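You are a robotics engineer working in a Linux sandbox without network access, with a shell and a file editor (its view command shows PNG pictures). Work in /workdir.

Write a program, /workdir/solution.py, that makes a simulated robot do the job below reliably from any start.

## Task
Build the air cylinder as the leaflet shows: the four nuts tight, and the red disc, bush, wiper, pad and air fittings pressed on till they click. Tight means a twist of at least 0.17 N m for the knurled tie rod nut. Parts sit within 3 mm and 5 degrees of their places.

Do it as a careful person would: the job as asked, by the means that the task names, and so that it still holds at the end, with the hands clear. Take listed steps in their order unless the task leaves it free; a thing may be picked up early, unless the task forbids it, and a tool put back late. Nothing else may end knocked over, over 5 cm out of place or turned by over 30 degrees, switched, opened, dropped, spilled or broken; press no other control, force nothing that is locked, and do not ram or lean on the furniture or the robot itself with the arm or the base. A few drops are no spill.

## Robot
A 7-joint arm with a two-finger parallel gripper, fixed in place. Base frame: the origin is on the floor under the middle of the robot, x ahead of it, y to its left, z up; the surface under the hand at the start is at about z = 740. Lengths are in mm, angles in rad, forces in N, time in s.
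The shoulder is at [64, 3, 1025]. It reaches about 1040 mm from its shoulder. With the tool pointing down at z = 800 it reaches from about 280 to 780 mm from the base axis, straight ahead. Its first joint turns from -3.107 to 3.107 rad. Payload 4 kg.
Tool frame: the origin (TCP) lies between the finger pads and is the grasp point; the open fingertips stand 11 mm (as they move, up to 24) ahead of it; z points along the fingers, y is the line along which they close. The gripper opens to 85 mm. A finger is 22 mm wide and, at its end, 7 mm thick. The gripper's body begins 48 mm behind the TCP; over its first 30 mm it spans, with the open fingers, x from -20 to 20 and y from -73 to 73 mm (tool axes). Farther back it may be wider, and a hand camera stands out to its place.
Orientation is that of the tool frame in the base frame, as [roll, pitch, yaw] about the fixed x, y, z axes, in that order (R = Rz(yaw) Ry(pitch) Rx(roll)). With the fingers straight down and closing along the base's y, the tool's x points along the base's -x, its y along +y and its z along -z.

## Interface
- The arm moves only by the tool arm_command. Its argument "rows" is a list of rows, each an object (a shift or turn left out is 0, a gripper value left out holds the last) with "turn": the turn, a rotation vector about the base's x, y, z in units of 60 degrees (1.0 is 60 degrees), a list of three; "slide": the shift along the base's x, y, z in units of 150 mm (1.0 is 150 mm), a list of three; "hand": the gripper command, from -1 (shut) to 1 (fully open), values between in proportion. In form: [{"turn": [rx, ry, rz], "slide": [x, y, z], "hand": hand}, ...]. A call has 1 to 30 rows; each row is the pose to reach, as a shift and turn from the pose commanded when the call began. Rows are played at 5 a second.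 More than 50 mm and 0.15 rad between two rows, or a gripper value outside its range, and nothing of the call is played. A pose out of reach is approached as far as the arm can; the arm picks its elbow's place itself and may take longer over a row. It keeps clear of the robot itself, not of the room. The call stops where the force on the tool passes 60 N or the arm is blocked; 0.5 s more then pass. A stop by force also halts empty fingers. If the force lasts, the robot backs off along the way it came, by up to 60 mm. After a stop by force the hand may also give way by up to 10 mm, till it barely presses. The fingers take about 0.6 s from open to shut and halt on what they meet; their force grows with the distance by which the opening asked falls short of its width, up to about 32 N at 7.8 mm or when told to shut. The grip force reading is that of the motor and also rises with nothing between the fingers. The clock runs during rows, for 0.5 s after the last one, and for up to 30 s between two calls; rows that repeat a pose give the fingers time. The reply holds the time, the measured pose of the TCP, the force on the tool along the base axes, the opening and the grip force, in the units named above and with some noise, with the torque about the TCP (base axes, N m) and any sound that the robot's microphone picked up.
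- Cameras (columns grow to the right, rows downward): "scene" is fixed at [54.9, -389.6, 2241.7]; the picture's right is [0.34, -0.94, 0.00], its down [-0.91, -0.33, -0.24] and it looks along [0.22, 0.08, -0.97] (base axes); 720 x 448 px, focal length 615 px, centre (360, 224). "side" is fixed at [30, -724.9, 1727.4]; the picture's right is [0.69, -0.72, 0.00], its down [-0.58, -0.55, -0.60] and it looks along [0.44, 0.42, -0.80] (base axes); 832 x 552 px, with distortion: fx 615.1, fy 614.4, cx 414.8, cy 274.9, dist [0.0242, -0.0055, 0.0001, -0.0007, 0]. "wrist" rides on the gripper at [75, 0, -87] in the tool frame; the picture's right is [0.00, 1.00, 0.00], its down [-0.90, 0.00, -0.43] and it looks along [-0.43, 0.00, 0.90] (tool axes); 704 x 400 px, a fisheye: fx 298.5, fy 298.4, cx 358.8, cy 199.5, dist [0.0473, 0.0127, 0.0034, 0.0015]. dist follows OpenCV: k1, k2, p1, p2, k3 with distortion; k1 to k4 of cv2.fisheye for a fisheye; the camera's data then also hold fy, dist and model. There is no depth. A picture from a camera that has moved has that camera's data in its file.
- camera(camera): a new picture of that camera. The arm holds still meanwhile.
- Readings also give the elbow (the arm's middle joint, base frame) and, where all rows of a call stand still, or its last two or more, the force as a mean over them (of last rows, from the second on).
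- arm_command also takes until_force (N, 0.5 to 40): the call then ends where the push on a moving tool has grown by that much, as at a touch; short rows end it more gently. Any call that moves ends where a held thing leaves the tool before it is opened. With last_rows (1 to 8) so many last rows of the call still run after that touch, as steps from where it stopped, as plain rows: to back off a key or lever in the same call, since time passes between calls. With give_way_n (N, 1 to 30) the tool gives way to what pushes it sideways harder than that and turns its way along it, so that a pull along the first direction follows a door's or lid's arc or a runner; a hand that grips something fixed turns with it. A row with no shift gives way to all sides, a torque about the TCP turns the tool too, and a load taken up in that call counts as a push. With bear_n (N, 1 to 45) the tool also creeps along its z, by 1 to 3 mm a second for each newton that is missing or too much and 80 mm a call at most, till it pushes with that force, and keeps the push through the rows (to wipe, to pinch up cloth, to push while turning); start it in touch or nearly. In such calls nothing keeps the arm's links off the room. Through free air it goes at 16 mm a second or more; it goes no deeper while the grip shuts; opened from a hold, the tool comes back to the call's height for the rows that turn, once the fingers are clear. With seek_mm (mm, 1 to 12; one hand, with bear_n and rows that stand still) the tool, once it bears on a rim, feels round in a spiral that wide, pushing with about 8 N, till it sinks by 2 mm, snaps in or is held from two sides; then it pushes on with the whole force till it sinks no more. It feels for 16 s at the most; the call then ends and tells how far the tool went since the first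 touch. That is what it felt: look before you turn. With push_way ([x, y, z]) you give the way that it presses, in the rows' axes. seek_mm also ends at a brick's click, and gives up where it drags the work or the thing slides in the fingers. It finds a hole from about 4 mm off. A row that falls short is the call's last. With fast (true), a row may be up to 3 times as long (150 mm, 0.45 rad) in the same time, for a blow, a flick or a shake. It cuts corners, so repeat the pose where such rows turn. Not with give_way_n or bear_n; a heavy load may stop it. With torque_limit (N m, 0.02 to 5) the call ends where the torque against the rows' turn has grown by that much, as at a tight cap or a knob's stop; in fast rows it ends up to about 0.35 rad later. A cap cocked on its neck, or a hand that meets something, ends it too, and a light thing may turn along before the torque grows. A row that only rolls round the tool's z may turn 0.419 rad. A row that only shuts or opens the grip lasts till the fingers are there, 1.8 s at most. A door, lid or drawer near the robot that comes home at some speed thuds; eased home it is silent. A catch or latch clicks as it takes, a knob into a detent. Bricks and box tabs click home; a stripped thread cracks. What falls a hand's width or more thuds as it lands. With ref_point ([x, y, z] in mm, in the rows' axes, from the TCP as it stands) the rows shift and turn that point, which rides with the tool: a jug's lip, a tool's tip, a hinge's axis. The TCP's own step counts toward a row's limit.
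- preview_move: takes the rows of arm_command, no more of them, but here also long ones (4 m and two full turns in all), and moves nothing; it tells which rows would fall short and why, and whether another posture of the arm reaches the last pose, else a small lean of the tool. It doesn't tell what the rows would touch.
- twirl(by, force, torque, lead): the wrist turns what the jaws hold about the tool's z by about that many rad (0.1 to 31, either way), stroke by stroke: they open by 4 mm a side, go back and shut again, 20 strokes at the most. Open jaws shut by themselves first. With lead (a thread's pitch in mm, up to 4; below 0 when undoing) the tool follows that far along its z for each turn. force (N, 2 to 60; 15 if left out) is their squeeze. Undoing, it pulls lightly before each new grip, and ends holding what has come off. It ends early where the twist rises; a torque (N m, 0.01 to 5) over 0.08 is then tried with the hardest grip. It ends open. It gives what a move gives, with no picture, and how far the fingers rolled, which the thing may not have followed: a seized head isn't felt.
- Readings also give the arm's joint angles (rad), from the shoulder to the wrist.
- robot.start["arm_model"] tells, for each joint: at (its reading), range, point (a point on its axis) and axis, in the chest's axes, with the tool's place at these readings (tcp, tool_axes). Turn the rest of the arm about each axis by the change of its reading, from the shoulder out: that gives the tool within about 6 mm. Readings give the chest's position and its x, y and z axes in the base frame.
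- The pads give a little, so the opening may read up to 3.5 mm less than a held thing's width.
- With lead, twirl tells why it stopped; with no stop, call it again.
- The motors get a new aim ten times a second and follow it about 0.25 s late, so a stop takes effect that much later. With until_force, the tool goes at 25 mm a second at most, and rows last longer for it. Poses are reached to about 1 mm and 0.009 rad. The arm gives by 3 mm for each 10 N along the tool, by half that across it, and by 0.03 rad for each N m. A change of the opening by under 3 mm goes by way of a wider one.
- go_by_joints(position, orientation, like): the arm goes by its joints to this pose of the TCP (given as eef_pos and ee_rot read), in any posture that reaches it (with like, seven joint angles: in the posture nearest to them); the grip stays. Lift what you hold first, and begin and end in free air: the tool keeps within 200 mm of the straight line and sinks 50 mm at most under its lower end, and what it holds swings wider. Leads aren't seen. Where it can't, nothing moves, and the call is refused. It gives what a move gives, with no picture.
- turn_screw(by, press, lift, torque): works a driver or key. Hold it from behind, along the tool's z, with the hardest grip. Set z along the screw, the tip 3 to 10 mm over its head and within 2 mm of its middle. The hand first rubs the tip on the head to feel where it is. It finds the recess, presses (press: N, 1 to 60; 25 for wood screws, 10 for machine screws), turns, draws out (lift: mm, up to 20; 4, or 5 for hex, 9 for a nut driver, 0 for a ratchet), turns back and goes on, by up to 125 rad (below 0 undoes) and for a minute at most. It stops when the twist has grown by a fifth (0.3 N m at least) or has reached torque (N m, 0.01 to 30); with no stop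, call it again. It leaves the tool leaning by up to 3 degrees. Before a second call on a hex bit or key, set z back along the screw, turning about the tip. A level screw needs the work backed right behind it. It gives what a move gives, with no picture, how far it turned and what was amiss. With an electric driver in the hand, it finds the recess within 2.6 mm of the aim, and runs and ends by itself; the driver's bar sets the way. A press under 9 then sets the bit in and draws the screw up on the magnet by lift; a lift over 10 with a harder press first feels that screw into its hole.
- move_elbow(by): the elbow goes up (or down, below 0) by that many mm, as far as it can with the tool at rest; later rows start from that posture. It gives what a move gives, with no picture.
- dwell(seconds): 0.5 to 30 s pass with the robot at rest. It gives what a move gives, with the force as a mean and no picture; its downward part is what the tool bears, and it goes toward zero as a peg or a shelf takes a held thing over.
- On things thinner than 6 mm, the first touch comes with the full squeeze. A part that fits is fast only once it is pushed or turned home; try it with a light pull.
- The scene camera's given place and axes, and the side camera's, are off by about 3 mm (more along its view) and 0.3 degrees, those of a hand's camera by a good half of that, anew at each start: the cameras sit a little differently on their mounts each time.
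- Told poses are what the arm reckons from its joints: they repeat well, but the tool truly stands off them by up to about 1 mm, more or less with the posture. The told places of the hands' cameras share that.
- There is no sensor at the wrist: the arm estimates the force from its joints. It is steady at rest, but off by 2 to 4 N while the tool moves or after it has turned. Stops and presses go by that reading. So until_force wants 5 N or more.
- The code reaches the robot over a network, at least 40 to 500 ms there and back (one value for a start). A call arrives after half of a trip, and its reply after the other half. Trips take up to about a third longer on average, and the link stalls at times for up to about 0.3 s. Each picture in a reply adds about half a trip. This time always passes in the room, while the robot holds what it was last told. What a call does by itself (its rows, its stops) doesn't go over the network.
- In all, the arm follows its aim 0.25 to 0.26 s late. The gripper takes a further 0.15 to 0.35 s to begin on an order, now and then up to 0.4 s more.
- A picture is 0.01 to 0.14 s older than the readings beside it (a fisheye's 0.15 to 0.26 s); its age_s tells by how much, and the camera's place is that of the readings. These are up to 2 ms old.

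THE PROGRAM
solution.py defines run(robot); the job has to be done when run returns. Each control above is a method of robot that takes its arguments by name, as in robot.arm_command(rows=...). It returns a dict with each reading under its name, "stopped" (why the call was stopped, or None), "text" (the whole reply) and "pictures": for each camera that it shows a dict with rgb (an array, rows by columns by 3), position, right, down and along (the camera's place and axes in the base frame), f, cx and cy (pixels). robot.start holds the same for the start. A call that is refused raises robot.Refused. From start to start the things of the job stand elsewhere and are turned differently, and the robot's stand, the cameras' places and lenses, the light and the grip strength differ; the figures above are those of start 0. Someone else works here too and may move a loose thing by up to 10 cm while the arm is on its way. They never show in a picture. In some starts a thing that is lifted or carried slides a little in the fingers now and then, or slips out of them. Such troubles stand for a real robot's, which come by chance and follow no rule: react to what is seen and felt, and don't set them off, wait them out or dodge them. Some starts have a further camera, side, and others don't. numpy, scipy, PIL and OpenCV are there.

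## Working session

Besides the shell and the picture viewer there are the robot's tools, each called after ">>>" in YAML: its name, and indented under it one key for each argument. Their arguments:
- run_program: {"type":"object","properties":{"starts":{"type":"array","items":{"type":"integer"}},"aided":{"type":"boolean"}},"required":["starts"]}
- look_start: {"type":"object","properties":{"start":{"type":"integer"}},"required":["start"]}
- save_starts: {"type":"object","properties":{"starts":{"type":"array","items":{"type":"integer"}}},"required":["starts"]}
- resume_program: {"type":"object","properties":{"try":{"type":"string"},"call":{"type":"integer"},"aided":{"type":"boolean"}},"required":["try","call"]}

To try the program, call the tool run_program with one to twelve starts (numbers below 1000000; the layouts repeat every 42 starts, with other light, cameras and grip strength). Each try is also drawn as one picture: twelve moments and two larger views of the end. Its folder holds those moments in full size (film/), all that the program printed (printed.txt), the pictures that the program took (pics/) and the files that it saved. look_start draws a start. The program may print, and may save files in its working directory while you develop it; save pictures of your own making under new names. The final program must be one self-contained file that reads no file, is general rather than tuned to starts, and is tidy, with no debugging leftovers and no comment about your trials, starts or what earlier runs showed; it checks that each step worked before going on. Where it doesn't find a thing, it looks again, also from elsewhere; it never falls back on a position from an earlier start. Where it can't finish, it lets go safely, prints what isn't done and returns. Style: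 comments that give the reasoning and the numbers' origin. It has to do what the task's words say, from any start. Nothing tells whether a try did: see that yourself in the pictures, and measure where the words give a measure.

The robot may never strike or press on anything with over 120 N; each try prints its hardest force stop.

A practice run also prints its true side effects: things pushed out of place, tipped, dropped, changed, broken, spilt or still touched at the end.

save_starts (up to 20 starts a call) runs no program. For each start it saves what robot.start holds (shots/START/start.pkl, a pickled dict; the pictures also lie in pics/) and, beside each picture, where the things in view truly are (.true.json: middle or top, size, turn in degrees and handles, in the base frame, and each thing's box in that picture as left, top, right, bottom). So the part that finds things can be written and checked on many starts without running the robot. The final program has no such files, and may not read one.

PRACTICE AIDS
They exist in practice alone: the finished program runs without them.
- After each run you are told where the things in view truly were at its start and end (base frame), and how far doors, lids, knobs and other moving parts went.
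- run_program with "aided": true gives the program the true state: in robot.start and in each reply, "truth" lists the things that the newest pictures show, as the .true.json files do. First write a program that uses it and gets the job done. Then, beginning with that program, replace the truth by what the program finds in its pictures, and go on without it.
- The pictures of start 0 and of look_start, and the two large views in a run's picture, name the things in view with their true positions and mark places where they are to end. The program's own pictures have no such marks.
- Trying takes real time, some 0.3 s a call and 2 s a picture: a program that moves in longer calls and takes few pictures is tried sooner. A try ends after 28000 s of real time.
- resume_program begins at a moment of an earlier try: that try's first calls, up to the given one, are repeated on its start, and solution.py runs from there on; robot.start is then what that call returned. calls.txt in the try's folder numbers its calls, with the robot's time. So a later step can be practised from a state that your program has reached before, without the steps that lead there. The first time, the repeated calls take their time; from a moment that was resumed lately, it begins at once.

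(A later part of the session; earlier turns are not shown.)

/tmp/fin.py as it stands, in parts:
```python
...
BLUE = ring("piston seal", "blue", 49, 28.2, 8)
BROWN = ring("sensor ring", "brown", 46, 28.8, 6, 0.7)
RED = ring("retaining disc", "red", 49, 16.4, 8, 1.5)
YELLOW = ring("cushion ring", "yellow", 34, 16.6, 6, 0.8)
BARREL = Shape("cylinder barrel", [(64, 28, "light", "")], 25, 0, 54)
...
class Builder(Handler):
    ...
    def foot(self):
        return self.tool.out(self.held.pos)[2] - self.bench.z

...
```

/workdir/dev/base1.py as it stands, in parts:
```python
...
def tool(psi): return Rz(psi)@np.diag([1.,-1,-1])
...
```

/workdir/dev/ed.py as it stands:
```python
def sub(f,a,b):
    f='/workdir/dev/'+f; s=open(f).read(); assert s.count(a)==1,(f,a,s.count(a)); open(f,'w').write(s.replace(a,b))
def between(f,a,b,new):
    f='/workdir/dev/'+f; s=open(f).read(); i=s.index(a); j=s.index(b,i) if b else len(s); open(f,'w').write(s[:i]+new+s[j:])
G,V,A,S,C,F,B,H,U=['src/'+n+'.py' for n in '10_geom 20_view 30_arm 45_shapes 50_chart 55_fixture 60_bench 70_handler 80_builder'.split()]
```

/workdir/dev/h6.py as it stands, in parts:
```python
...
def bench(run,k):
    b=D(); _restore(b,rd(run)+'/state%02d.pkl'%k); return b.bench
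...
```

>>> run_program:
  starts: [73,23,65,44,48,59,61,42,51,46]
  aided: true

```text
start 73: the program ran to its end; ended at 1613 s after 781 calls; force stops 0; side effects: none; picture: runs/053_start73/film.png
truly, at the start (base frame, mm): barrel seal middle [375.0, 574.0, 750.0], turned -42.0 degrees; piston rod middle [333.0, 280.0, 808.0], turned 49.0 degrees; piston seal middle [446.0, 614.0, 744.0], turned -24.0 degrees; sensor ring middle [365.0, 730.0, 743.0], turned -40.0 degrees; cushion ring middle [191.0, 546.0, 743.0], turned -64.0 degrees; cylinder barrel middle [672.0, 281.0, 772.0], turned 156.0 degrees; cylinder head middle [789.0, 148.0, 758.0], turned -92.0 degrees; retaining disc middle [311.0, 502.0, 752.0], turned -45.0 degrees; knurled tie rod nut middle [527.0, 497.0, 751.0], turned -12.0 degrees; knurled tie rod nut middle [206.0, 452.0, 751.0], turned -107.0 degrees; knurled tie rod nut middle [258.0, 354.0, 751.0], turned -112.0 degrees; knurled tie rod nut middle [412.0, 311.0, 751.0], turned 151.0 degrees; rod bush middle [328.0, 376.0, 752.0], turned 12.0 degrees; rod wiper ring middle [128.0, 515.0, 744.0], turned -42.0 degrees; pressure pad middle [460.0, 145.0, 752.0], turned -171.0 degrees; air fitting middle [576.0, 316.0, 755.0], turned 21.0 degrees
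truly, at the end (base frame, mm): barrel seal middle [467.0, 396.0, 774.0], turned -34.0 degrees; piston rod middle [466.0, 396.0, 836.0], turned -22.0 degrees; piston seal middle [466.0, 396.0, 792.0], turned -96.0 degrees; sensor ring middle [467.0, 396.0, 799.0], turned -108.0 degrees; cushion ring middle [466.0, 396.0, 813.0], turned -111.0 degrees; cylinder barrel middle [466.0, 396.0, 808.0], turned 155.0 degrees; cylinder head middle [477.0, 385.0, 852.0], turned -45.0 degrees; retaining disc middle [466.0, 396.0, 806.0], turned 101.0 degrees; knurled tie rod nut middle [424.0, 396.0, 869.0], turned -39.0 degrees; knurled tie rod nut middle [509.0, 396.0, 869.0], turned -145.0 degrees; knurled tie rod nut middle [467.0, 354.0, 869.0], turned -134.0 degrees; knurled tie rod nut middle [467.0, 438.0, 869.0], turned 54.0 degrees; rod bush middle [466.0, 396.0, 866.0], turned 12.0 degrees; rod wiper ring middle [466.0, 396.0, 882.0], turned -23.0 degrees; pressure pad middle [466.0, 396.0, 903.0], turned -169.0 degrees; air fitting middle [426.0, 437.0, 778.0], turned -169.0 degrees

start 23: the program ran to its end; ended at 1315 s after 509 calls; force stops 0; side effects: none; picture: runs/053_start23/film.png
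truly, at the start (base frame, mm): barrel seal middle [630.0, 41.0, 742.0], turned -103.0 degrees; piston rod middle [402.0, -276.0, 808.0], turned 46.0 degrees; piston seal middle [587.0, 155.0, 751.0], turned -87.0 degrees; sensor ring middle [663.0, 186.0, 743.0], turned -79.0 degrees; cushion ring middle [467.0, 167.0, 751.0], turned -59.0 degrees; cylinder barrel middle [384.0, -1.0, 772.0], turned -32.0 degrees; cylinder head middle [546.0, -447.0, 758.0], turned 88.0 degrees; retaining disc middle [474.0, 82.0, 752.0], turned -86.0 degrees; knurled tie rod nut middle [531.0, -228.0, 751.0], turned 156.0 degrees; knurled tie rod nut middle [318.0, -188.0, 751.0], turned 149.0 degrees; knurled tie rod nut middle [630.0, -202.0, 751.0], turned 75.0 degrees; knurled tie rod nut middle [599.0, -300.0, 751.0], turned 30.0 degrees; rod bush middle [378.0, -410.0, 752.0], turned 165.0 degrees; rod wiper ring middle [414.0, 251.0, 744.0], turned -101.0 degrees; pressure pad middle [356.0, 112.0, 752.0], turned -161.0 degrees; air fitting middle [628.0, -65.0, 747.0], turned 171.0 degrees
truly, at the end (base frame, mm): barrel seal middle [510.0, -100.0, 774.0], turned -133.0 degrees; piston rod middle [510.0, -100.0, 835.0], turned 46.0 degrees; piston seal middle [510.0, -100.0, 792.0], turned -92.0 degrees; sensor ring middle [510.0, -99.0, 799.0], turned -72.0 degrees; cushion ring middle [510.0, -99.0, 813.0], turned -107.0 degrees; cylinder barrel middle [510.0, -99.0, 808.0], turned -34.0 degrees; cylinder head middle [510.0, -115.0, 852.0], turned -91.0 degrees; retaining disc middle [510.0, -100.0, 806.0], turned -91.0 degrees; knurled tie rod nut middle [540.0, -70.0, 869.0], turned 118.0 degrees; knurled tie rod nut middle [540.0, -130.0, 869.0], turned 141.0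 degrees; knurled tie rod nut middle [480.0, -130.0, 869.0], turned 78.0 degrees; knurled tie rod nut middle [480.0, -70.0, 869.0], turned 25.0 degrees; rod bush middle [510.0, -100.0, 866.0], turned -180.0 degrees; rod wiper ring middle [510.0, -100.0, 882.0], turned -103.0 degrees; pressure pad middle [510.0, -100.0, 903.0], turned -162.0 degrees; air fitting middle [510.0, -42.0, 778.0], turned -89.0 degrees

start 65: the program ran to its end; ended at 1200 s after 507 calls; force stops 0; side effects: none; picture: runs/053_start65/film.png
truly, at the start (base frame, mm): barrel seal middle [630.0, 41.0, 742.0], turned -103.0 degrees; piston rod middle [402.0, -276.0, 808.0], turned 46.0 degrees; piston seal middle [587.0, 155.0, 751.0], turned -87.0 degrees; sensor ring middle [663.0, 186.0, 743.0], turned -79.0 degrees; cushion ring middle [467.0, 167.0, 751.0], turned -59.0 degrees; cylinder barrel middle [384.0, -1.0, 772.0], turned -32.0 degrees; cylinder head middle [546.0, -447.0, 758.0], turned 88.0 degrees; retaining disc middle [474.0, 82.0, 752.0], turned -86.0 degrees; knurled tie rod nut middle [531.0, -228.0, 751.0], turned 156.0 degrees; knurled tie rod nut middle [318.0, -188.0, 751.0], turned 149.0 degrees; knurled tie rod nut middle [630.0, -202.0, 751.0], turned 75.0 degrees; knurled tie rod nut middle [599.0, -300.0, 751.0], turned 30.0 degrees; rod bush middle [378.0, -410.0, 752.0], turned 165.0 degrees; rod wiper ring middle [414.0, 251.0, 744.0], turned -101.0 degrees; pressure pad middle [356.0, 112.0, 752.0], turned -161.0 degrees; air fitting middle [628.0, -65.0, 747.0], turned 171.0 degrees
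truly, at the end (base frame, mm): barrel seal middle [510.0, -100.0, 774.0], turned -133.0 degrees; piston rod middle [510.0, -100.0, 835.0], turned 45.0 degrees; piston seal middle [510.0, -100.0, 792.0], turned -114.0 degrees; sensor ring middle [510.0, -100.0, 799.0], turned -77.0 degrees; cushion ring middle [510.0, -100.0, 813.0], turned -107.0 degrees; cylinder barrel middle [510.0, -100.0, 808.0], turned -34.0 degrees; cylinder head middle [510.0, -114.0, 852.0], turned -90.0 degrees; retaining disc middle [510.0, -100.0, 806.0], turned -86.0 degrees; knurled tie rod nut middle [540.0, -70.0, 869.0], turned 118.0 degrees; knurled tie rod nut middle [540.0, -130.0, 869.0], turned 138.0 degrees; knurled tie rod nut middle [480.0, -130.0, 869.0], turned 73.0 degrees; knurled tie rod nut middle [480.0, -70.0, 869.0], turned 21.0 degrees; rod bush middle [510.0, -99.0, 866.0], turned -180.0 degrees; rod wiper ring middle [510.0, -99.0, 882.0], turned -104.0 degrees; pressure pad middle [510.0, -100.0, 903.0], turned -162.0 degrees; air fitting middle [510.0, -42.0, 778.0], turned -91.0 degrees

start 44: the program ran to its end; ended at 1276 s after 570 calls; force stops 0; side effects: none; picture: runs/053_start44/film.png
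truly, at the start (base frame, mm): barrel seal middle [449.0, 428.0, 750.0], turned -45.0 degrees; piston rod middle [553.0, -20.0, 808.0], turned 129.0 degrees; piston seal middle [430.0, 511.0, 744.0], turned -45.0 degrees; sensor ring middle [376.0, 579.0, 743.0], turned -43.0 degrees; cushion ring middle [251.0, 372.0, 743.0], turned -76.0 degrees; cylinder barrel middle [865.0, -23.0, 772.0], turned -133.0 degrees; cylinder head middle [754.0, 130.0, 758.0], turned 2.0 degrees; retaining disc middle [382.0, 361.0, 752.0], turned -45.0 degrees; knurled tie rod nut middle [529.0, 82.0, 751.0], turned -128.0 degrees; knurled tie rod nut middle [423.0, 163.0, 751.0], turned -70.0 degrees; knurled tie rod nut middle [508.0, 384.0, 751.0], turned 121.0 degrees; knurled tie rod nut middle [370.0, 127.0, 751.0], turned 33.0 degrees; rod bush middle [427.0, 235.0, 752.0], turned 12.0 degrees; rod wiper ring middle [315.0, 325.0, 744.0], turned -62.0 degrees; pressure pad middle [259.0, 263.0, 752.0], turned -155.0 degrees; air fitting middle [625.0, -76.0, 755.0], turned 55.0 degrees
truly, at the end (base frame, mm): barrel seal middle [537.0, 255.0, 774.0], turned -45.0 degrees; piston rod middle [537.0, 255.0, 835.0], turned 36.0 degrees; piston seal middle [537.0, 254.0, 792.0], turned -32.0 degrees; sensor ring middle [538.0, 255.0, 799.0], turned -42.0 degrees; cushion ring middle [537.0, 255.0, 813.0], turned -126.0 degrees; cylinder barrel middle [537.0, 255.0, 808.0], turned -146.0 degrees; cylinder head middle [548.0, 244.0, 852.0], turned -45.0 degrees; retaining disc middle [537.0, 255.0, 806.0], turned -45.0 degrees; knurled tie rod nut middle [495.0, 255.0, 869.0], turned -100.0 degrees; knurled tie rod nut middle [580.0, 255.0, 869.0], turned -86.0 degrees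; knurled tie rod nut middle [537.0, 297.0, 869.0], turned 67.0 degrees; knurled tie rod nut middle [537.0, 212.0, 869.0], turned 13.0 degrees; rod bush middle [537.0, 255.0, 866.0], turned 11.0 degrees; rod wiper ring middle [537.0, 255.0, 882.0], turned -61.0 degrees; pressure pad middle [537.0, 255.0, 903.0], turned -155.0 degrees; air fitting middle [496.0, 296.0, 778.0], turned 55.0 degrees

start 48: the program ran to its end; ended at 1291 s after 595 calls; force stops 0; side effects: none; picture: runs/053_start48/film.png
truly, at the start (base frame, mm): barrel seal middle [405.0, 548.0, 746.0], turned -49.0 degrees; piston rod middle [482.0, 512.0, 808.0], turned -128.0 degrees; piston seal middle [290.0, 628.0, 750.0], turned -50.0 degrees; sensor ring middle [367.0, 712.0, 743.0], turned -19.0 degrees; cushion ring middle [203.0, 457.0, 743.0], turned -16.0 degrees; cylinder barrel middle [649.0, 291.0, 772.0], turned 9.0 degrees; cylinder head middle [815.0, 295.0, 758.0], turned 69.0 degrees; retaining disc middle [311.0, 502.0, 752.0], turned -45.0 degrees; knurled tie rod nut middle [455.0, 261.0, 751.0], turned -130.0 degrees; knurled tie rod nut middle [314.0, 320.0, 751.0], turned -92.0 degrees; knurled tie rod nut middle [374.0, 294.0, 751.0], turned -37.0 degrees; knurled tie rod nut middle [585.0, 100.0, 751.0], turned 167.0 degrees; rod bush middle [587.0, 485.0, 752.0], turned 37.0 degrees; rod wiper ring middle [221.0, 542.0, 744.0], turned -45.0 degrees; pressure pad middle [373.0, 197.0, 752.0], turned -149.0 degrees; air fitting middle [598.0, 402.0, 755.0], turned -178.0 degrees
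truly, at the end (base frame, mm): barrel seal middle [467.0, 396.0, 774.0], turned -72.0 degrees; piston rod middle [467.0, 396.0, 835.0], turned -111.0 degrees; piston seal middle [467.0, 396.0, 792.0], turned -55.0 degrees; sensor ring middle [467.0, 396.0, 799.0], turned -57.0 degrees; cushion ring middle [467.0, 396.0, 813.0], turned 31.0 degrees; cylinder barrel middle [466.0, 396.0, 808.0], turned 10.0 degrees; cylinder head middle [477.0, 385.0, 852.0], turned -46.0 degrees; retaining disc middle [467.0, 396.0, 806.0], turned -59.0 degrees; knurled tie rod nut middle [467.0, 438.0, 869.0], turned -156.0 degrees; knurled tie rod nut middle [509.0, 396.0, 869.0], turned -121.0 degrees; knurled tie rod nut middle [467.0, 354.0, 869.0], turned -13.0 degrees; knurled tie rod nut middle [424.0, 396.0, 869.0], turned 140.0 degrees; rod bush middle [467.0, 396.0, 866.0], turned 24.0 degrees; rod wiper ring middle [467.0, 396.0, 882.0], turned -45.0 degrees; pressure pad middle [467.0, 396.0, 903.0], turned -147.0 degrees; air fitting middle [507.0, 354.0, 863.0], turned -85.0 degrees

start 59: the program ran to its end; ended at 1498 s after 628 calls; force stops 0; side effects: none; picture: runs/053_start59/film.png
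truly, at the start (base frame, mm): barrel seal middle [546.0, 33.0, 746.0], turned -87.0 degrees; piston rod middle [468.0, -490.0, 808.0], turned -20.0 degrees; piston seal middle [551.0, 167.0, 750.0], turned -91.0 degrees; sensor ring middle [524.0, 299.0, 743.0], turned -89.0 degrees; cushion ring middle [408.0, 124.0, 743.0], turned -114.0 degrees; cylinder barrel middle [349.0, -83.0, 772.0], turned 80.0 degrees; cylinder head middle [690.0, -435.0, 758.0], turned 152.0 degrees; retaining disc middle [475.0, 85.0, 752.0], turned -90.0 degrees; knurled tie rod nut middle [309.0, 85.0, 751.0], turned 163.0 degrees; knurled tie rod nut middle [384.0, -225.0, 751.0], turned 142.0 degrees; knurled tie rod nut middle [386.0, 21.0, 751.0], turned -138.0 degrees; knurled tie rod nut middle [392.0, -279.0, 751.0], turned 101.0 degrees; rod bush middle [395.0, -156.0, 752.0], turned -57.0 degrees; rod wiper ring middle [416.0, 211.0, 744.0], turned -111.0 degrees; pressure pad middle [317.0, 159.0, 752.0], turned 122.0 degrees; air fitting middle [504.0, -241.0, 755.0], turned -83.0 degrees
truly, at the end (base frame, mm): barrel seal middle [510.0, -100.0, 774.0], turned -47.0 degrees; piston rod middle [510.0, -100.0, 836.0], turned 15.0 degrees; piston seal middle [510.0, -99.0, 792.0], turned -98.0 degrees; sensor ring middle [510.0, -100.0, 799.0], turned -21.0 degrees; cushion ring middle [510.0, -100.0, 813.0], turned -89.0 degrees; cylinder barrel middle [510.0, -99.0, 808.0], turned 79.0 degrees; cylinder head middle [509.0, -114.0, 852.0], turned -90.0 degrees; retaining disc middle [510.0, -100.0, 806.0], turned -104.0 degrees; knurled tie rod nut middle [480.0, -70.0, 869.0], turned 112.0 degrees; knurled tie rod nut middle [480.0, -130.0, 869.0], turned 86.0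 degrees; knurled tie rod nut middle [540.0, -70.0, 869.0], turned 171.0 degrees; knurled tie rod nut middle [540.0, -130.0, 869.0], turned 92.0 degrees; rod bush middle [510.0, -99.0, 866.0], turned -43.0 degrees; rod wiper ring middle [510.0, -99.0, 882.0], turned -109.0 degrees; pressure pad middle [510.0, -100.0, 903.0], turned 79.0 degrees; air fitting middle [509.0, -157.0, 863.0], turned -170.0 degrees

start 61: the program ran to its end; ended at 1255 s after 558 calls; force stops 0; side effects: none; picture: runs/053_start61/film.png
truly, at the start (base frame, mm): barrel seal middle [639.0, 19.0, 742.0], turned -75.0 degrees; piston rod middle [626.0, -307.0, 808.0], turned 123.0 degrees; piston seal middle [555.0, 176.0, 752.0], turned -69.0 degrees; sensor ring middle [638.0, 235.0, 743.0], turned -100.0 degrees; cushion ring middle [361.0, 107.0, 743.0], turned -102.0 degrees; cylinder barrel middle [640.0, -98.0, 772.0], turned 149.0 degrees; cylinder head middle [623.0, -508.0, 758.0], turned 164.0 degrees; retaining disc middle [475.0, 35.0, 752.0], turned -90.0 degrees; knurled tie rod nut middle [418.0, -48.0, 751.0], turned -4.0 degrees; knurled tie rod nut middle [404.0, -265.0, 751.0], turned -27.0 degrees; knurled tie rod nut middle [378.0, -183.0, 751.0], turned -149.0 degrees; knurled tie rod nut middle [353.0, -69.0, 751.0], turned 132.0 degrees; rod bush middle [373.0, -445.0, 752.0], turned 159.0 degrees; rod wiper ring middle [414.0, 167.0, 744.0], turned -97.0 degrees; pressure pad middle [343.0, -273.0, 752.0], turned 7.0 degrees; air fitting middle [513.0, -350.0, 755.0], turned 35.0 degrees
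truly, at the end (base frame, mm): barrel seal middle [510.0, -149.0, 774.0], turned -104.0 degrees; piston rod middle [510.0, -150.0, 835.0], turned 123.0 degrees; piston seal middle [510.0, -150.0, 792.0], turned -33.0 degrees; sensor ring middle [510.0, -150.0, 799.0], turned -105.0 degrees; cushion ring middle [510.0, -149.0, 813.0], turned -53.0 degrees; cylinder barrel middle [510.0, -150.0, 808.0], turned 147.0 degrees; cylinder head middle [510.0, -164.0, 852.0], turned -91.0 degrees; retaining disc middle [510.0, -150.0, 806.0], turned -90.0 degrees; knurled tie rod nut middle [480.0, -180.0, 869.0], turned -3.0 degrees; knurled tie rod nut middle [540.0, -180.0, 869.0], turned -22.0 degrees; knurled tie rod nut middle [540.0, -120.0, 869.0], turned -173.0 degrees; knurled tie rod nut middle [480.0, -120.0, 869.0], turned 123.0 degrees; rod bush middle [510.0, -149.0, 866.0], turned -169.0 degrees; rod wiper ring middle [510.0, -149.0, 882.0], turned -98.0 degrees; pressure pad middle [510.0, -150.0, 903.0], turned 9.0 degrees; air fitting middle [510.0, -92.0, 778.0], turned -83.0 degrees

start 42: the program ran to its end; ended at 1302 s after 566 calls; force stops 0; side effects: none; picture: runs/053_start42/film.png
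truly, at the start (base frame, mm): barrel seal middle [516.0, -38.0, 747.0], turned -99.0 degrees; piston rod middle [268.0, -316.0, 756.0], turned 75.0 degrees; piston seal middle [521.0, 56.0, 752.0], turned -94.0 degrees; sensor ring middle [627.0, 125.0, 743.0], turned -98.0 degrees; cushion ring middle [299.0, 27.0, 743.0], turned -77.0 degrees; cylinder barrel middle [582.0, -301.0, 772.0], turned 68.0 degrees; cylinder head middle [667.0, -541.0, 758.0], turned -14.0 degrees; retaining disc middle [430.0, -15.0, 752.0], turned -93.0 degrees; knurled tie rod nut middle [289.0, -271.0, 751.0], turned 58.0 degrees; knurled tie rod nut middle [591.0, -208.0, 751.0], turned -5.0 degrees; knurled tie rod nut middle [331.0, -169.0, 751.0], turned 103.0 degrees; knurled tie rod nut middle [276.0, -496.0, 751.0], turned -140.0 degrees; rod bush middle [279.0, -355.0, 752.0], turned -71.0 degrees; rod wiper ring middle [331.0, 148.0, 744.0], turned -101.0 degrees; pressure pad middle [337.0, -39.0, 752.0], turned -15.0 degrees; air fitting middle [505.0, -355.0, 755.0], turned -68.0 degrees
truly, at the end (base frame, mm): barrel seal middle [460.0, -200.0, 774.0], turned -72.0 degrees; piston rod middle [460.0, -200.0, 836.0], turned 168.0 degrees; piston seal middle [460.0, -200.0, 792.0], turned -98.0 degrees; sensor ring middle [460.0, -200.0, 799.0], turned -107.0 degrees; cushion ring middle [460.0, -199.0, 813.0], turned -44.0 degrees; cylinder barrel middle [460.0, -200.0, 808.0], turned 68.0 degrees; cylinder head middle [460.0, -214.0, 852.0], turned -90.0 degrees; retaining disc middle [460.0, -200.0, 806.0], turned -94.0 degrees; knurled tie rod nut middle [490.0, -230.0, 869.0], turned 67.0 degrees; knurled tie rod nut middle [490.0, -170.0, 869.0], turned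 -30.0 degrees; knurled tie rod nut middle [430.0, -230.0, 869.0], turned 63.0 degrees; knurled tie rod nut middle [430.0, -170.0, 869.0], turned -129.0 degrees; rod bush middle [460.0, -199.0, 866.0], turned -37.0 degrees; rod wiper ring middle [460.0, -199.0, 882.0], turned -108.0 degrees; pressure pad middle [460.0, -199.0, 903.0], turned -45.0 degrees; air fitting middle [460.0, -257.0, 863.0], turned -54.0 degrees

start 51: the program ran to its end; ended at 1330 s after 564 calls; force stops 0; side effects: none; picture: runs/053_start51/film.png
truly, at the start (base frame, mm): barrel seal middle [505.0, 447.0, 746.0], turned -46.0 degrees; piston rod middle [672.0, -42.0, 808.0], turned 18.0 degrees; piston seal middle [450.0, 559.0, 744.0], turned -40.0 degrees; sensor ring middle [478.0, 639.0, 743.0], turned -78.0 degrees; cushion ring middle [379.0, 478.0, 743.0], turned -38.0 degrees; cylinder barrel middle [750.0, 200.0, 772.0], turned 135.0 degrees; cylinder head middle [844.0, 100.0, 758.0], turned -68.0 degrees; retaining disc middle [417.0, 396.0, 752.0], turned -45.0 degrees; knurled tie rod nut middle [594.0, 472.0, 751.0], turned 25.0 degrees; knurled tie rod nut middle [546.0, 516.0, 751.0], turned 177.0 degrees; knurled tie rod nut middle [711.0, 278.0, 751.0], turned 147.0 degrees; knurled tie rod nut middle [423.0, 154.0, 751.0], turned -178.0 degrees; rod bush middle [492.0, 179.0, 752.0], turned 53.0 degrees; rod wiper ring middle [298.0, 502.0, 752.0], turned -54.0 degrees; pressure pad middle [332.0, 340.0, 752.0], turned 88.0 degrees; air fitting middle [588.0, 150.0, 755.0], turned -164.0 degrees
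truly, at the end (base frame, mm): barrel seal middle [573.0, 290.0, 774.0], turned -42.0 degrees; piston rod middle [573.0, 290.0, 835.0], turned 18.0 degrees; piston seal middle [573.0, 290.0, 792.0], turned -117.0 degrees; sensor ring middle [573.0, 290.0, 799.0], turned -110.0 degrees; cushion ring middle [573.0, 290.0, 813.0], turned -34.0 degrees; cylinder barrel middle [573.0, 290.0, 808.0], turned 134.0 degrees; cylinder head middle [583.0, 279.0, 852.0], turned -45.0 degrees; retaining disc middle [573.0, 290.0, 806.0], turned -31.0 degrees; knurled tie rod nut middle [615.0, 290.0, 869.0], turned -40.0 degrees; knurled tie rod nut middle [530.0, 290.0, 869.0], turned 158.0 degrees; knurled tie rod nut middle [573.0, 332.0, 869.0], turned 107.0 degrees; knurled tie rod nut middle [573.0, 247.0, 869.0], turned -172.0 degrees; rod bush middle [572.0, 290.0, 866.0], turned 83.0 degrees; rod wiper ring middle [572.0, 290.0, 882.0], turned -55.0 degrees; pressure pad middle [573.0, 290.0, 903.0], turned 88.0 degrees; air fitting middle [613.0, 249.0, 863.0], turned -166.0 degrees

start 46: the program ran to its end; ended at 1423 s after 601 calls; force stops 0; side effects: none; picture: runs/053_start46/film.png
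truly, at the start (base frame, mm): barrel seal middle [467.0, 566.0, 742.0], turned -44.0 degrees; piston rod middle [467.0, 140.0, 756.0], turned -7.0 degrees; piston seal middle [271.0, 648.0, 750.0], turned -43.0 degrees; sensor ring middle [321.0, 770.0, 743.0], turned -68.0 degrees; cushion ring middle [176.0, 517.0, 743.0], turned -37.0 degrees; cylinder barrel middle [773.0, 131.0, 772.0], turned -6.0 degrees; cylinder head middle [714.0, 271.0, 758.0], turned -54.0 degrees; retaining disc middle [311.0, 502.0, 752.0], turned -45.0 degrees; knurled tie rod nut middle [384.0, 236.0, 751.0], turned 50.0 degrees; knurled tie rod nut middle [269.0, 334.0, 751.0], turned 175.0 degrees; knurled tie rod nut middle [329.0, 394.0, 751.0], turned -170.0 degrees; knurled tie rod nut middle [634.0, 337.0, 751.0], turned 142.0 degrees; rod bush middle [544.0, 103.0, 752.0], turned 164.0 degrees; rod wiper ring middle [225.0, 495.0, 744.0], turned -46.0 degrees; pressure pad middle [392.0, 467.0, 752.0], turned -87.0 degrees; air fitting middle [556.0, 334.0, 755.0], turned 168.0 degrees
truly, at the end (base frame, mm): barrel seal middle [466.0, 397.0, 774.0], turned -44.0 degrees; piston rod middle [467.0, 396.0, 835.0], turned -34.0 degrees; piston seal middle [466.0, 396.0, 792.0], turned -75.0 degrees; sensor ring middle [467.0, 396.0, 799.0], turned -33.0 degrees; cushion ring middle [467.0, 396.0, 813.0], turned -85.0 degrees; cylinder barrel middle [466.0, 396.0, 808.0], turned -8.0 degrees; cylinder head middle [477.0, 386.0, 852.0], turned -45.0 degrees; retaining disc middle [467.0, 396.0, 806.0], turned -44.0 degrees; knurled tie rod nut middle [509.0, 396.0, 869.0], turned 17.0 degrees; knurled tie rod nut middle [467.0, 354.0, 869.0], turned 153.0 degrees; knurled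 tie rod nut middle [467.0, 438.0, 869.0], turned 135.0 degrees; knurled tie rod nut middle [424.0, 396.0, 869.0], turned 147.0 degrees; rod bush middle [466.0, 396.0, 866.0], turned 163.0 degrees; rod wiper ring middle [466.0, 396.0, 882.0], turned -48.0 degrees; pressure pad middle [467.0, 396.0, 903.0], turned -86.0 degrees; air fitting middle [507.0, 355.0, 863.0], turned -41.0 degrees
```

```bash
cd /workdir/dev; ./sm 053 400; cat ../runs/053_*/printed.txt | cut -c1-200
```

```text
053_start23 snaps 6 tight 4 0:2seen
053_start42 snaps 6 tight 4 1:hold2
053_start44 snaps 6 tight 4 1:[(stopped in row 9: the held thing left the tool)] 1:hold1 2:2seen 6:hold1 9:[(stopped in row 1: the held thing left the tool)] 11:[the tie rod nut has moved]
053_start46 snaps 6 tight 4 1:hold1 11:[(stopped in row 8: the held thing left the tool)]
053_start48 snaps 6 tight 4 0:2seen 2:5seen 21:6pecks 23:5pecks
053_start51 snaps 6 tight 4 23:5pecks
053_start59 snaps 6 tight 4 2:3seen 3:3seen 9:[the tie rod nut is not where it was] 23:20pecks
053_start61 snaps 6 tight 4 0:2seen
053_start65 snaps 6 tight 4 
053_start73 snaps 6 tight 4 0:2seen 4:hold2 4:[the retaining disc does not go in] 4:[(stopped in row 8: the held thing left the tool)] 4:[(stopped in row 7: the held thing left the tool)] 4:159pecks 10:[the tie rod nut is not where it was] 22:hold1
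```

```bash
cd /workdir/dev; ./lf 053_start73 'JOB 4' 'JOB 5' | grep -v "^ #[0-9]* 5 \[" | cut -c1-150 | grep -v "recheck\|find" | head -75
```

```text
JOB 4 fit retaining disc after call 141 real 329
 #142 13 [311.1, 501.5, 859.0] y2.09 l0.00 -0.00 o 61.3 0.1 q5-7 -0.2 1.0 1.1 t 249.8 
 TRUTH [311.0, 502.0, 752.0] fix [-34.9 185.3] foot 8.0 tilt 0 yaw -45.0
 #144 15 until=10 [311.5, 501.8, 788.3] y2.09 l0.00 0.00 o 61.3 0.0 q5-7 -0.2 0.9 1.1 t 254.2 
 TRUTH [311.0, 502.0, 752.0] fix [-34.9 185.3] foot 8.0 tilt 0 yaw -45.0
 #146 5 until=6 [312.1, 501.6, 767.0] y2.09 l0.00 0.00 o 61.3 0.1 q5-7 -0.2 0.8 1.1 t 256.6 
 #147 2 [311.9, 501.8, 767.6] y2.09 l0.00 -0.00 o 48.4 41.4 q5-7 -0.2 0.8 1.1 t 258.1 
HELD retaining disc [-0.06 0. 20.07] pitch -0.002
 #148 4 [311.8, 501.5, 796.8] y2.09 l0.00 0.00 o 48.4 42.1 q5-7 -0.2 0.9 1.1 t 259.6 
 #149 11 [466.4, 395.7, 933.6] y2.35 l-0.00 -0.00 o 47.9 41.6 q5-7 -0.1 1.2 1.6 t 263.0 
 TRUTH [467.0, 395.0, 921.0] fix [-0.3 -0.7] foot 177.0 tilt 1 yaw -33.0
 hold retaining disc | [-0.2 0.2 -0. ] 0.00 s=0.07 | [ 0. -0.1 2.2] -0.00 s=-0.10 | [-1.5 0.4 -2.7] 0.01 s=0.68 NOTENOTE
 #151 2 [465.9, 397.0, 928.5] y2.35 l0.01 0.01 o 47.9 41.6 q5-7 -0.1 1.2 1.6 t 264.4 
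 #152 4 until=6 [466.2, 397.0, 908.4] y2.35 l0.01 0.01 o 47.9 41.8 q5-7 -0.1 1.2 1.6 t 265.9 
 #153 2 [466.2, 397.1, 911.0] y2.35 l0.01 0.01 o 47.9 42.2 q5-7 -0.1 1.2 1.6 t 266.9 
 #154 2 [466.2, 397.1, 908.6] y2.35 l0.01 0.01 o 47.9 41.8 q5-7 -0.1 1.2 1.6 t 267.9 
 #155 2 [465.3, 396.5, 910.1] y2.35 l0.01 0.01 o 47.9 42.1 q5-7 -0.1 1.2 1.6 t 268.9 
 #156 20 until=6 [466.0, 396.6, 855.6] y2.35 l0.01 0.01 o 47.9 41.4 q5-7 -0.1 1.1 1.6 t 273.8 stopped in row 20: FORCE 
 foot 98.7 [0.46 0.25]
 #197 1 until=6 [466.8, 396.4, 855.6] y2.36 l0.01 0.01 o 47.9 41.9 q5-7 -0.1 1.1 1.6 t 339.6 
 foot 98.8 [1.32 0.81]
 #217 1 until=6 [466.9, 396.4, 855.7] y2.36 l0.01 0.01 o 47.9 41.6 q5-7 -0.1 1.1 1.6 t 371.2 
 foot 98.8 [1.36 0.89]
 #258 1 until=6 [468.1, 396.5, 856.1] y2.36 l0.01 0.02 o 47.9 41.9 q5-7 -0.1 1.1 1.6 t 436.8 
 foot 99.3 [2.21 1.8 ]
 #319 7 [464.6, 396.3, 911.0] y2.36 l0.01 0.01 o 47.9 41.5 q5-7 -0.0 1.2 1.6 t 536.2 
 #320 2 [467.7, 396.1, 933.9] y2.36 l0.01 0.01 o 47.9 41.3 q5-7 -0.1 1.3 1.6 t 537.2 
 #321 12 [267.8, 425.5, 795.3] y2.09 l0.00 0.01 o 47.9 42.0 q5-7 -0.1 0.7 1.1 t 541.2 
 #322 9 until=6 [267.8, 425.7, 761.6] y2.09 l0.00 0.01 o 47.9 41.3 q5-7 -0.1 0.6 1.1 t 543.8 stopped in row 9: FORCE 
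 #323 2 [267.8, 425.9, 761.6] y2.09 l0.00 0.01 o 58.8 0.0 q5-7 -0.1 0.6 1.1 t 545.2 
 #324 2 [267.3, 425.3, 783.7] y2.09 l0.00 0.01 o 58.8 0.1 q5-7 -0.1 0.7 1.1 t 546.3 
SETBACK the retaining disc does not go in
 #325 2 [267.4, 425.2, 783.3] y2.09 l0.00 0.01 o 58.8 0.1 q5-7 -0.1 0.7 1.1 t 547.3 
 #326 4 [269.0, 424.6, 852.7] y2.09 l-0.00 0.01 o 61.3 0.1 q5-7 -0.1 0.8 1.1 t 549.3 
 TRUTH [267.0, 425.0, 744.0] fix [-120.5 162. ] foot 0.0 tilt 0 yaw -49.0
 #328 15 until=10 [268.3, 424.9, 782.0] y2.09 l0.00 0.00 o 61.3 0.1 q5-7 -0.1 0.7 1.1 t 554.0 
 TRUTH [267.0, 425.0, 744.0] fix [-120.5 162. ] foot 0.0 tilt 0 yaw -49.0
 #330 5 until=6 [268.4, 425.2, 761.2] y2.09 l0.00 -0.00 o 61.3 0.0 q5-7 -0.1 0.6 1.1 t 557.1 
 #331 2 [268.5, 425.3, 761.5] y2.09 l0.00 -0.00 o 47.9 41.9 q5-7 -0.1 0.6 1.1 t 558.5 
HELD retaining disc [-0.09 0. 21.97] pitch -0.002
 #332 4 [268.6, 425.6, 791.2] y2.09 l0.00 -0.00 o 47.9 41.9 q5-7 -0.1 0.7 1.1 t 559.9 
 #333 13 [374.4, 420.0, 892.3] y2.23 l-0.01 -0.01 o 35.3 0.0 q5-7 -0.1 1.0 1.3 t 562.8 stopped in row 8: the held thing left the tool 
SETBACK the arm did not get through (stopped in row 8: the held thing left the tool)
 #334 2 [372.7, 419.3, 889.1] y2.23 l-0.00 -0.00 o 35.3 0.0 q5-7 -0.1 1.0 1.3 t 563.9 
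 #335 2 [372.8, 419.3, 889.0] y2.23 l-0.00 -0.00 o 59.1 0.0 q5-7 -0.1 1.0 1.3 t 565.5 
 #336 7 [385.8, 303.9, 945.4] y2.39 l0.01 -0.44 o 85.1 0.0 q5-7 -0.4 1.2 2.1 t 567.7 
 TRUTH [368.0, 511.0, 744.0] fix [ 11.7 151.4] foot 0.0 tilt 180 yaw -88.0
 #338 7 [383.3, 466.2, 949.2] y2.59 l-0.00 -0.45 o 85.1 0.0 q5-7 -0.3 1.4 1.9 t 570.2 
 TRUTH [368.0, 511.0, 744.0] fix [ 11.7 151.4] foot 0.0 tilt 180 yaw -88.0
 #340 6 [241.7, 408.0, 949.8] y2.79 l0.00 -0.44 o 85.1 0.1 q5-7 -0.3 1.2 2.0 t 572.4 
 TRUTH [368.0, 511.0, 744.0] fix [ 11.7 151.4] foot 0.0 tilt 180 yaw -88.0
 #342 10 [368.1, 510.4, 852.5] y-2.88 l0.00 0.00 o 61.3 0.0 q5-7 0.1 1.1 2.3 t 577.0 
 TRUTH [368.0, 511.0, 744.0] fix [ 11.7 151.4] foot 0.0 tilt 180 yaw -88.0
 #344 14 until=10 [368.8, 510.8, 782.5] y-2.88 l0.00 0.00 o 61.3 0.0 q5-7 0.2 1.0 2.3 t 581.5 
 TRUTH [368.0, 511.0, 744.0] fix [ 11.7 151.4] foot 0.0 tilt 180 yaw -88.0
 #346 5 until=6 [368.6, 511.0, 761.7] y-2.88 l0.00 0.00 o 61.3 0.0 q5-7 0.2 0.9 2.3 t 584.4 
 #347 2 [368.5, 511.0, 761.6] y-2.88 l0.00 0.00 o 48.4 41.5 q5-7 0.2 0.9 2.3 t 585.8 
HELD retaining disc [-0.02 0. 22.07] pitch 0.002
 #348 4 [368.4, 511.3, 791.4] y-2.88 l0.00 0.00 o 48.4 41.2 q5-7 0.2 1.0 2.3 t 587.2 
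 #349 13 [411.3, 470.6, 869.2] y3.01 l-0.01 0.01 o 35.3 0.5 q5-7 0.1 1.1 2.0 t 590.0 stopped in row 7: the held thing left the tool 
SETBACK the arm did not get through (stopped in row 7: the held thing left the tool)
 #350 2 [409.0, 469.5, 865.0] y3.01 l-0.00 0.00 o 35.3 0.0 q5-7 0.1 1.1 2.0 t 591.1 
 #351 2 [409.1, 469.5, 865.0] y3.01 l0.00 0.00 o 59.1 0.1 q5-7 0.1 1.1 2.0 t 592.5 
 #352 11 [451.5, 370.3, 945.1] y2.39 l0.01 -0.45 o 85.1 0.1 q5-7 -0.3 1.3 1.9 t 595.5 
 TRUTH [383.0, 473.0, 744.0] fix [ -4.5 113.9] foot 0.0 tilt 180 yaw 120.0
 #354 7 [452.5, 531.7, 949.1] y2.55 l0.00 -0.44 o 85.1 0.0 q5-7 -0.3 1.6 1.8 t 598.0 
 TRUTH [383.0, 473.0, 744.0] fix [ -4.5 113.9] foot 0.0 tilt 180 yaw 120.0
 #356 6 [308.2, 480.4, 949.0] y2.72 l-0.01 -0.45 o 85.1 0.1 q5-7 -0.3 1.3 1.9 t 600.3 
 TRUTH [383.0, 473.0, 744.0] fix [ -4.5 113.9] foot 0.0 tilt 180 yaw 120.0
 #358 7 [382.8, 471.7, 851.9] y2.62 l-0.00 0.00 o 60.8 0.0 q5-7 -0.0 1.0 1.7 t 608.9 
 TRUTH [383.0, 473.0, 744.0] fix [ -4.5 113.9] foot 0.0 tilt 180 yaw 120.0
 #360 14 until=10 [384.7, 472.3, 782.6] y2.62 l-0.00 0.00 o 61.3 0.0 q5-7 0.0 0.9 1.7 t 613.3 
 TRUTH [383.0, 473.0, 744.0] fix [ -4.5 113.9] foot 0.0 tilt 180 yaw 120.0
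 #362 5 until=6 [384.1, 472.7, 761.1] y2.62 l-0.00 -0.00 o 61.3 0.1 q5-7 0.0 0.8 1.6 t 616.3 
 #363 2 [384.3, 473.0, 761.5] y2.62 l-0.00 0.00 o 48.4 42.0 q5-7 0.0 0.9 1.6 t 617.8 
```

```bash
cd /workdir/dev; grep -n "def insert" -A62 src/80_builder.py; sed -n 1,50p src/80_builder.py
```

```text
171:    def insert(self, step):
172-        """Lowers the held part into its place. Where it meets a rim, the hand feels round."""
173-        yaw, snaps = self.choose_yaw(step), self.snaps
174-        aside = self.bench.fixture.axes[:, 1] * step.swerve
175-        self.way_out = None
176-        self.travel(self.carrying(step, step.hover, yaw).shifted(aside))
177-        self.check_hold()
178-        if step.misfit(self.held):
179-            raise Setback(f"the {step.shape.name} has turned in the fingers")
180-        self.way_out = self.aim.pos
181-        self.move(self.carrying(step, step.hover - 3, yaw).shifted(aside))
182-        above = self.carrying(step, step.entry + 3, yaw)
183-        if not self.touch(above):
184-            self.settle(above)
185-        goal = self.carrying(step, step.release - 5 * (step.shape in SET_DOWN), yaw)
186-        self.touch(goal, step=3)
187-        for force in (6, 6, 6, 9, 12, 12):
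188-            log('  foot %.1f' % self.foot(), self.place(step, 0).into(self.tool.out(self.held.pos))[:2])  # DEV
189-            if self.opening < step.shape.width - 6:
190-                raise Setback(f"the {step.shape.name} slipped out of the fingers")
191-            if self.snaps > snaps or self.foot() < step.release + 2.5:
192-                self.holds[step] = self.tool.shifted(UP * (step.seat - self.foot())), self.held
193-                return
194-            if not self.feel_for_hole(goal.axes):
195-                break
196-            self.touch(Pose(at_height(self.tool.pos, goal.pos[2]), goal.axes), force, 3)
197-        self.move(self.carrying(step, max(self.foot(), step.entry) + 5, yaw), 10)
198-        self.back_out()
199-        self.put_down()  # a new grip may be truer
200-        raise Setback(f"the {step.shape.name} does not go in")
201-
202-    def back_out(self):
203-        if self.way_out is not None:
204-            self.move(Pose(self.way_out, self.aim.axes), 25)
205-            self.way_out = None
206-
207-    def withdraw(self):
208-        if self.shape:
209-            self.let_go()
210-        self.back_out()
211-
212-    def reach_nut(self, step, foot):
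213-        self.tidy_posture()
214-        pos = self.place(step, foot + NUT.tips + tip_ahead(NUT.width)).pos
215-        pose = Pose(pos, hand_axes(self.bearing(pos) + 2.6))
216-        self.travel(pose.backed(25), NUT.width + 8)
217-        self.way_out = self.aim.pos
218-        if self.touch(pose):
219-            self.withdraw()
220-            raise Setback("the fingers did not get round a nut")
221-
222-    def run_down(self, step, foot):
223-        """Spins a nut down until it just meets the head. Tightened alone, it would tilt the head.
224-        The strokes use nearly all of the last joint's range; the thread's pitch is 1.25 mm."""
225-        pos, yaw = self.aim.pos, self.coordinates(self.aim)[3]
226-        first, last = self.bearing(pos) + vec(2.85, -2.85)
227-        sink = 1.25 / (2 * np.pi)
228-        left = (min(foot, step.release) - step.seat) / sink
229-        self.shape = self.held = None
230-        while left > 0.3:
231-            self.set_opening(NUT.width - 10)
232-            if self.opening < NUT.width - 4:
233-                self.set_opening(NUT.width + 7)
# ---------------------------------------------------------------------------------------------
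# Building the cylinder
# ---------------------------------------------------------------------------------------------

class Step:
    """One part's way into the cylinder. Heights are those of its foot over the bench: hover is
    clear of all that it must pass, at entry the fit gets close, at release it is let go, and at
    seat it is home. Parts that go deep down the rod are let go where the palm nearly meets the
    rod's end, and slide the rest. Within pitches, the hand has room to lean while fitting it."""

    def __init__(self, shape, hover, entry, release, seat, spot=(0, 0), pitches=(-0.1, 0.1),
                 swerve=0):
        self.shape, self.spot, self.pitches, self.swerve = shape, spot, pitches, swerve
        self.hover, self.entry, self.release, self.seat = hover, entry, release, seat

    def misfit(self, held, margin=0.0):
        """0 if the part can be fitted as it is held, else the more, the worse the grip."""
        pitch = pitch_of(held)
        if self.shape is HEAD and held.axes[0, 1] < -0.5:
            return 0.1  # the camera would end toward the robot, where the last joint stops
        if self.shape is ROD and held.into(UP * 17)[2] < ROD.tips - 3:
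            return 1.0  # held so low, the hand would meet the tie rods
        return max(0, self.pitches[0] + margin - pitch, pitch + margin - self.pitches[1])


# The leaflet's order. The rod's end is at 164, its shoulder at 149, the tie rods' ends at 131.
INSIDE = [Step(SEAL, 140, 42, 38, 32), Step(ROD, 128, 42, 27, 27, pitches=(-1.2, 1.2)),
          Step(BLUE, 174, 100, 96, 48), Step(BROWN, 174, 100, 96, 56),
          Step(RED, 174, 149, 96, 62), Step(YELLOW, 174, 149, 95, 70),
          Step(BARREL, 174, 70, 45, 36), Step(HEAD, 174, 123, 94, 94)]
NUTS = [Step(NUT, 140, 131, 125, 118, spot) for spot in TIE_RODS]
# These are let go 4 mm short and then pressed home: the jolt of a click in a stiff grip can spring
# the part below. The base's port is beside the head, so that fitting comes in aslant from outside.
OUTSIDE = [Step(BUSH, 174, 149, 118, 114), Step(WIPER, 174, 149, 142, 138),
           Step(PAD, 174, 164, 155, 151),
           Step(FITTING, 130, 118, 112, 109, (0, -PORT), pitches=(-0.65, 0.65)),
           Step(FITTING, 70, 32, 26, 23, (0, PORT), pitches=(0.28, 0.7), swerve=25)]
CLICKING = (RED, BUSH, WIPER, PAD, FITTING)
SET_DOWN = (SEAL, ROD, HEAD, NUT)  # these are lowered until they are felt to rest


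class Builder(Handler):
    """`way_out` is the place to which the hand goes back from its work on the cylinder. `holds`
    keeps for each fitted part how it was gripped: the tool's pose, and its own in the tool."""

    def __init__(self, robot):
        super().__init__(robot)
        self.way_out, self.holds, self.pulled_off = None, {}, set()
        self.jobs = [(action, step) for action, steps in (
            (self.fit, INSIDE + NUTS), (self.tighten, NUTS), (self.retighten, NUTS),
```

```bash
cd /workdir/dev; python - <<'E'
from ed import *
sub(U,'''            if self.snaps > snaps or self.foot() < step.release + 2.5:
''','''            if self.snaps > snaps or self.deep_enough(step):
''')
sub(U,'''    def insert(self, step):
''','''    def deep_enough(self, step):
        """A part that has slid up in the fingers can't get down to its height of release, as the
        palm, 48 mm behind the TCP, meets the rod's end first."""
        palm_gap = self.tool.pos[2] + 48 - self.bench.z - 164
        return self.foot() < step.release + 2.5 or (step.shape in SLIDING and palm_gap < 2.5)

    def insert(self, step):
''')
sub(U,'''SET_DOWN = (''','''SLIDING = (BLUE, BROWN, RED, YELLOW, BARREL)
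SET_DOWN = (''')
E
./lf 053_start59 'JOB 23' 'JOB 24' | cut -c1-130 | grep -v "recheck\|find\|TRUTH" | sed 's/q5-7.*t /t /' | sed -n 5,45p; ./lf 053_start48 'JOB 2' 'JOB 3' | grep "seen\|TRUTH" | cut -c1-130 | tail -12
```

```text
 #562 6 until=6 [498.7, -241.4, 783.1] y0.00 l-0.00 -0.57 o 26.0 0.2 t 1369.2 
 #563 2 [499.1, -241.3, 783.1] y0.00 l-0.00 -0.57 o 14.0 30.1 t 1370.8 
HELD air fitting [-19.44 -0. 38.71] pitch -0.574
 #564 3 [482.2, -241.2, 808.3] y0.00 l0.00 -0.58 o 13.6 30.3 t 1372.3 
 #565 23 [510.8, -152.7, 913.6] y-1.57 l-0.00 -0.58 o 13.6 29.8 t 1379.9 
 hold air fitting | [-1.2 0.1 -0.1] 0.00 s=0.96 | [-1.1 0.1 -0.2] 0.00 s=0.84 | [-2.8 0.1 -2.6] -0.09 s=0.61 
 #567 2 [510.5, -154.5, 910.9] y-1.57 l-0.00 -0.58 o 13.6 30.1 t 1381.9 
 #568 2 until=6 [510.8, -154.7, 904.8] y-1.57 l-0.00 -0.58 o 13.6 29.4 t 1383.1 
 #569 2 [510.5, -154.1, 906.9] y-1.57 l-0.00 -0.57 o 13.6 30.2 t 1384.3 
 #570 4 until=6 [510.4, -154.5, 900.6] y-1.57 l-0.00 -0.57 o 13.6 29.8 t 1385.9 stopped in row 4: FORCE 
 foot 116.9 [ 0.36 -0.07]
 #571 5 [511.7, -154.2, 900.8] y-1.58 l0.01 -0.57 o 13.6 29.8 t 1387.8 
 #572 5 [510.1, -152.9, 900.5] y-1.58 l0.00 -0.57 o 13.6 29.6 t 1389.6 
 #573 5 [511.2, -155.2, 900.9] y-1.58 l0.01 -0.57 o 13.6 30.0 t 1391.4 
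 #574 5 [511.3, -153.0, 900.9] y-1.58 l0.00 -0.58 o 13.6 30.2 t 1393.2 
 #575 5 [509.4, -154.3, 900.8] y-1.58 l0.01 -0.57 o 13.6 29.9 t 1395.0 
 #576 5 [512.0, -155.3, 901.1] y-1.58 l0.00 -0.57 o 13.6 29.8 t 1396.9 
 #577 5 [510.4, -152.7, 900.4] y-1.58 l0.00 -0.58 o 13.6 29.9 t 1398.7 
 #578 5 [510.2, -155.9, 901.1] y-1.58 l0.00 -0.57 o 13.6 29.5 t 1400.5 
 #579 5 [512.2, -153.1, 901.1] y-1.58 l0.00 -0.57 o 13.6 29.4 t 1402.4 
 #580 5 [508.9, -153.4, 900.5] y-1.58 l0.00 -0.57 o 13.6 29.3 t 1404.2 
 #581 5 [511.9, -156.0, 901.0] y-1.58 l0.00 -0.57 o 13.6 29.1 t 1406.0 
 #582 5 [511.3, -151.8, 900.9] y-1.58 l0.00 -0.58 o 13.6 29.7 t 1407.8 
 #583 5 [509.1, -155.6, 900.9] y-1.58 l0.00 -0.57 o 13.6 30.0 t 1409.6 
 #584 5 [513.3, -154.5, 901.0] y-1.58 l0.01 -0.57 o 13.6 29.5 t 1411.4 
 #585 5 [509.4, -152.0, 900.3] y-1.58 l0.00 -0.57 o 13.6 29.5 t 1413.3 
 #586 5 [509.8, -151.8, 900.3] y-1.58 l0.00 -0.58 o 13.6 29.8 t 1415.1 
 #587 5 [510.5, -150.8, 900.1] y-1.58 l0.00 -0.57 o 13.6 29.9 t 1416.9 
 #588 5 [508.5, -151.5, 900.1] y-1.58 l0.00 -0.58 o 13.6 29.9 t 1418.7 
 #589 5 [510.9, -152.5, 900.7] y-1.58 l0.01 -0.57 o 13.6 29.8 t 1420.5 
 #590 5 [509.6, -149.7, 897.4] y-1.58 l0.00 -0.57 o 13.6 29.6 t 1422.4 
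 #591 1 until=6 [509.7, -149.6, 896.3] y-1.58 l0.00 -0.57 o 13.6 29.9 t 1423.4 
 foot 112.6 [-4.63 -0.5 ]
 #592 2 [509.7, -149.6, 895.8] y-1.58 l0.00 -0.57 o 23.7 0.2 t 1425.0 
 #593 2 [510.4, -152.6, 913.4] y-1.58 l0.00 -0.57 o 23.7 0.1 t 1426.2 
 #594 7 [510.9, -158.3, 946.7] y-1.57 l-0.01 -0.00 o 0.0 24.6 t 1428.8 
 #595 2 [510.2, -157.2, 949.3] y-1.57 l0.00 -0.00 o 0.0 24.3 t 1430.0 
 #596 2 [510.2, -157.5, 946.7] y-1.57 l0.00 0.00 o 0.0 24.2 t 1431.2 
 #597 9 until=6 [510.5, -157.6, 906.3] y-1.57 l0.00 -0.00 o 0.0 23.9 t 1433.8 
 #598 5 until=8 [510.1, -158.2, 901.9] y-1.57 l0.00 -0.00 o 0.0 19.9 t 1435.7 stopped in row 5: FORCE ['heard: 
 pressed 8 [-0.18 -0.4 -0.17]
 TRUTH [221.0, 542.0, 744.0] fix [-71.2 277.8] foot 0.0 tilt 0 yaw -45.0
 TRUTH [221.0, 542.0, 744.0] fix [-71.2 277.8] foot 0.0 tilt 0 yaw -45.0
 TRUTH [467.0, 396.0, 918.0] fix [-0.2 0.7] foot 174.0 tilt 0 yaw -45.0
 TRUTH [373.0, 197.0, 752.0] fix [-207.3 -73.7] foot 0.0 tilt 0 yaw -149.0
 TRUTH [373.0, 197.0, 752.0] fix [-207.3 -73.7] foot 0.0 tilt 0 yaw -149.0
 TRUTH [467.0, 396.0, 926.0] fix [-0.2 0.7] foot 174.0 tilt 0 yaw -149.0
 TRUTH [598.0, 402.0, 755.0] fix [ 96.7 -87.6] foot 0.0 tilt 0 yaw -178.0
 TRUTH [598.0, 402.0, 755.0] fix [ 96.7 -87.6] foot 0.0 tilt 0 yaw -178.0
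 TRUTH [507.0, 355.0, 885.0] fix [ -0.9 -56.6] foot 130.0 tilt 1 yaw -88.0
 TRUTH [507.0, 354.0, 863.0] fix [ -1.6 -57.3] foot 109.0 tilt 0 yaw -85.0
 TRUTH [507.0, 354.0, 863.0] fix [ -1.6 -57.3] foot 109.0 tilt 0 yaw -85.0
 TRUTH [507.0, 354.0, 863.0] fix [ -1.6 -57.3] foot 109.0 tilt 0 yaw -85.0
```

```bash
cd /workdir/dev; ./fin; cd ..; grep -n -i "trial\|start [0-9]\|earlier run\|truth\|DEV\|debug\|TODO\|open(\|sleep\|dwell" solution.py; python -m pyflakes solution.py 2>&1 | head; sed -n 1,40p solution.py
```

```text
2230 lines 113348 bytes
python3.13: No module named pyflakes
"""Builds the air cylinder in the leaflet's order, by the hand camera, touch and hearing.

The arm surveys the bench, calibrates its camera on the fixture's screws, and finds each part by
fitting the part's outline to the pictures. A part is looked at again just before it is gripped,
measured in the fingers, and lowered with a force limit. It counts as fitted only once it was heard
to click, felt to rest at its seat, or seen there. One that is moved or slips out is sought again.

Lengths are in mm, angles in rad, forces in N. The measures of the parts, the fixture and the
bench's fittings were triangulated from close pictures; where they stand is found anew each time.
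Scores of fits run from 0 to 1. Costs only rank choices against each other.
"""

from collections import Counter
from functools import lru_cache

import cv2
import numpy as np
from scipy import ndimage
from scipy.optimize import least_squares
from scipy.spatial.transform import Rotation

# ---------------------------------------------------------------------------------------------
# Geometry, and the shape of the hand
# ---------------------------------------------------------------------------------------------

UP = np.array([0.0, 0.0, 1.0])
BENCH = 740.0  # height of the work surface, from the robot's description


def vec(*values):
    return np.array(values, float)


def norm(v):
    return np.linalg.norm(v, axis=-1)


def unit(v):
    v = np.asarray(v, float)
    return v / (norm(v)[..., None] + 1e-12)
```

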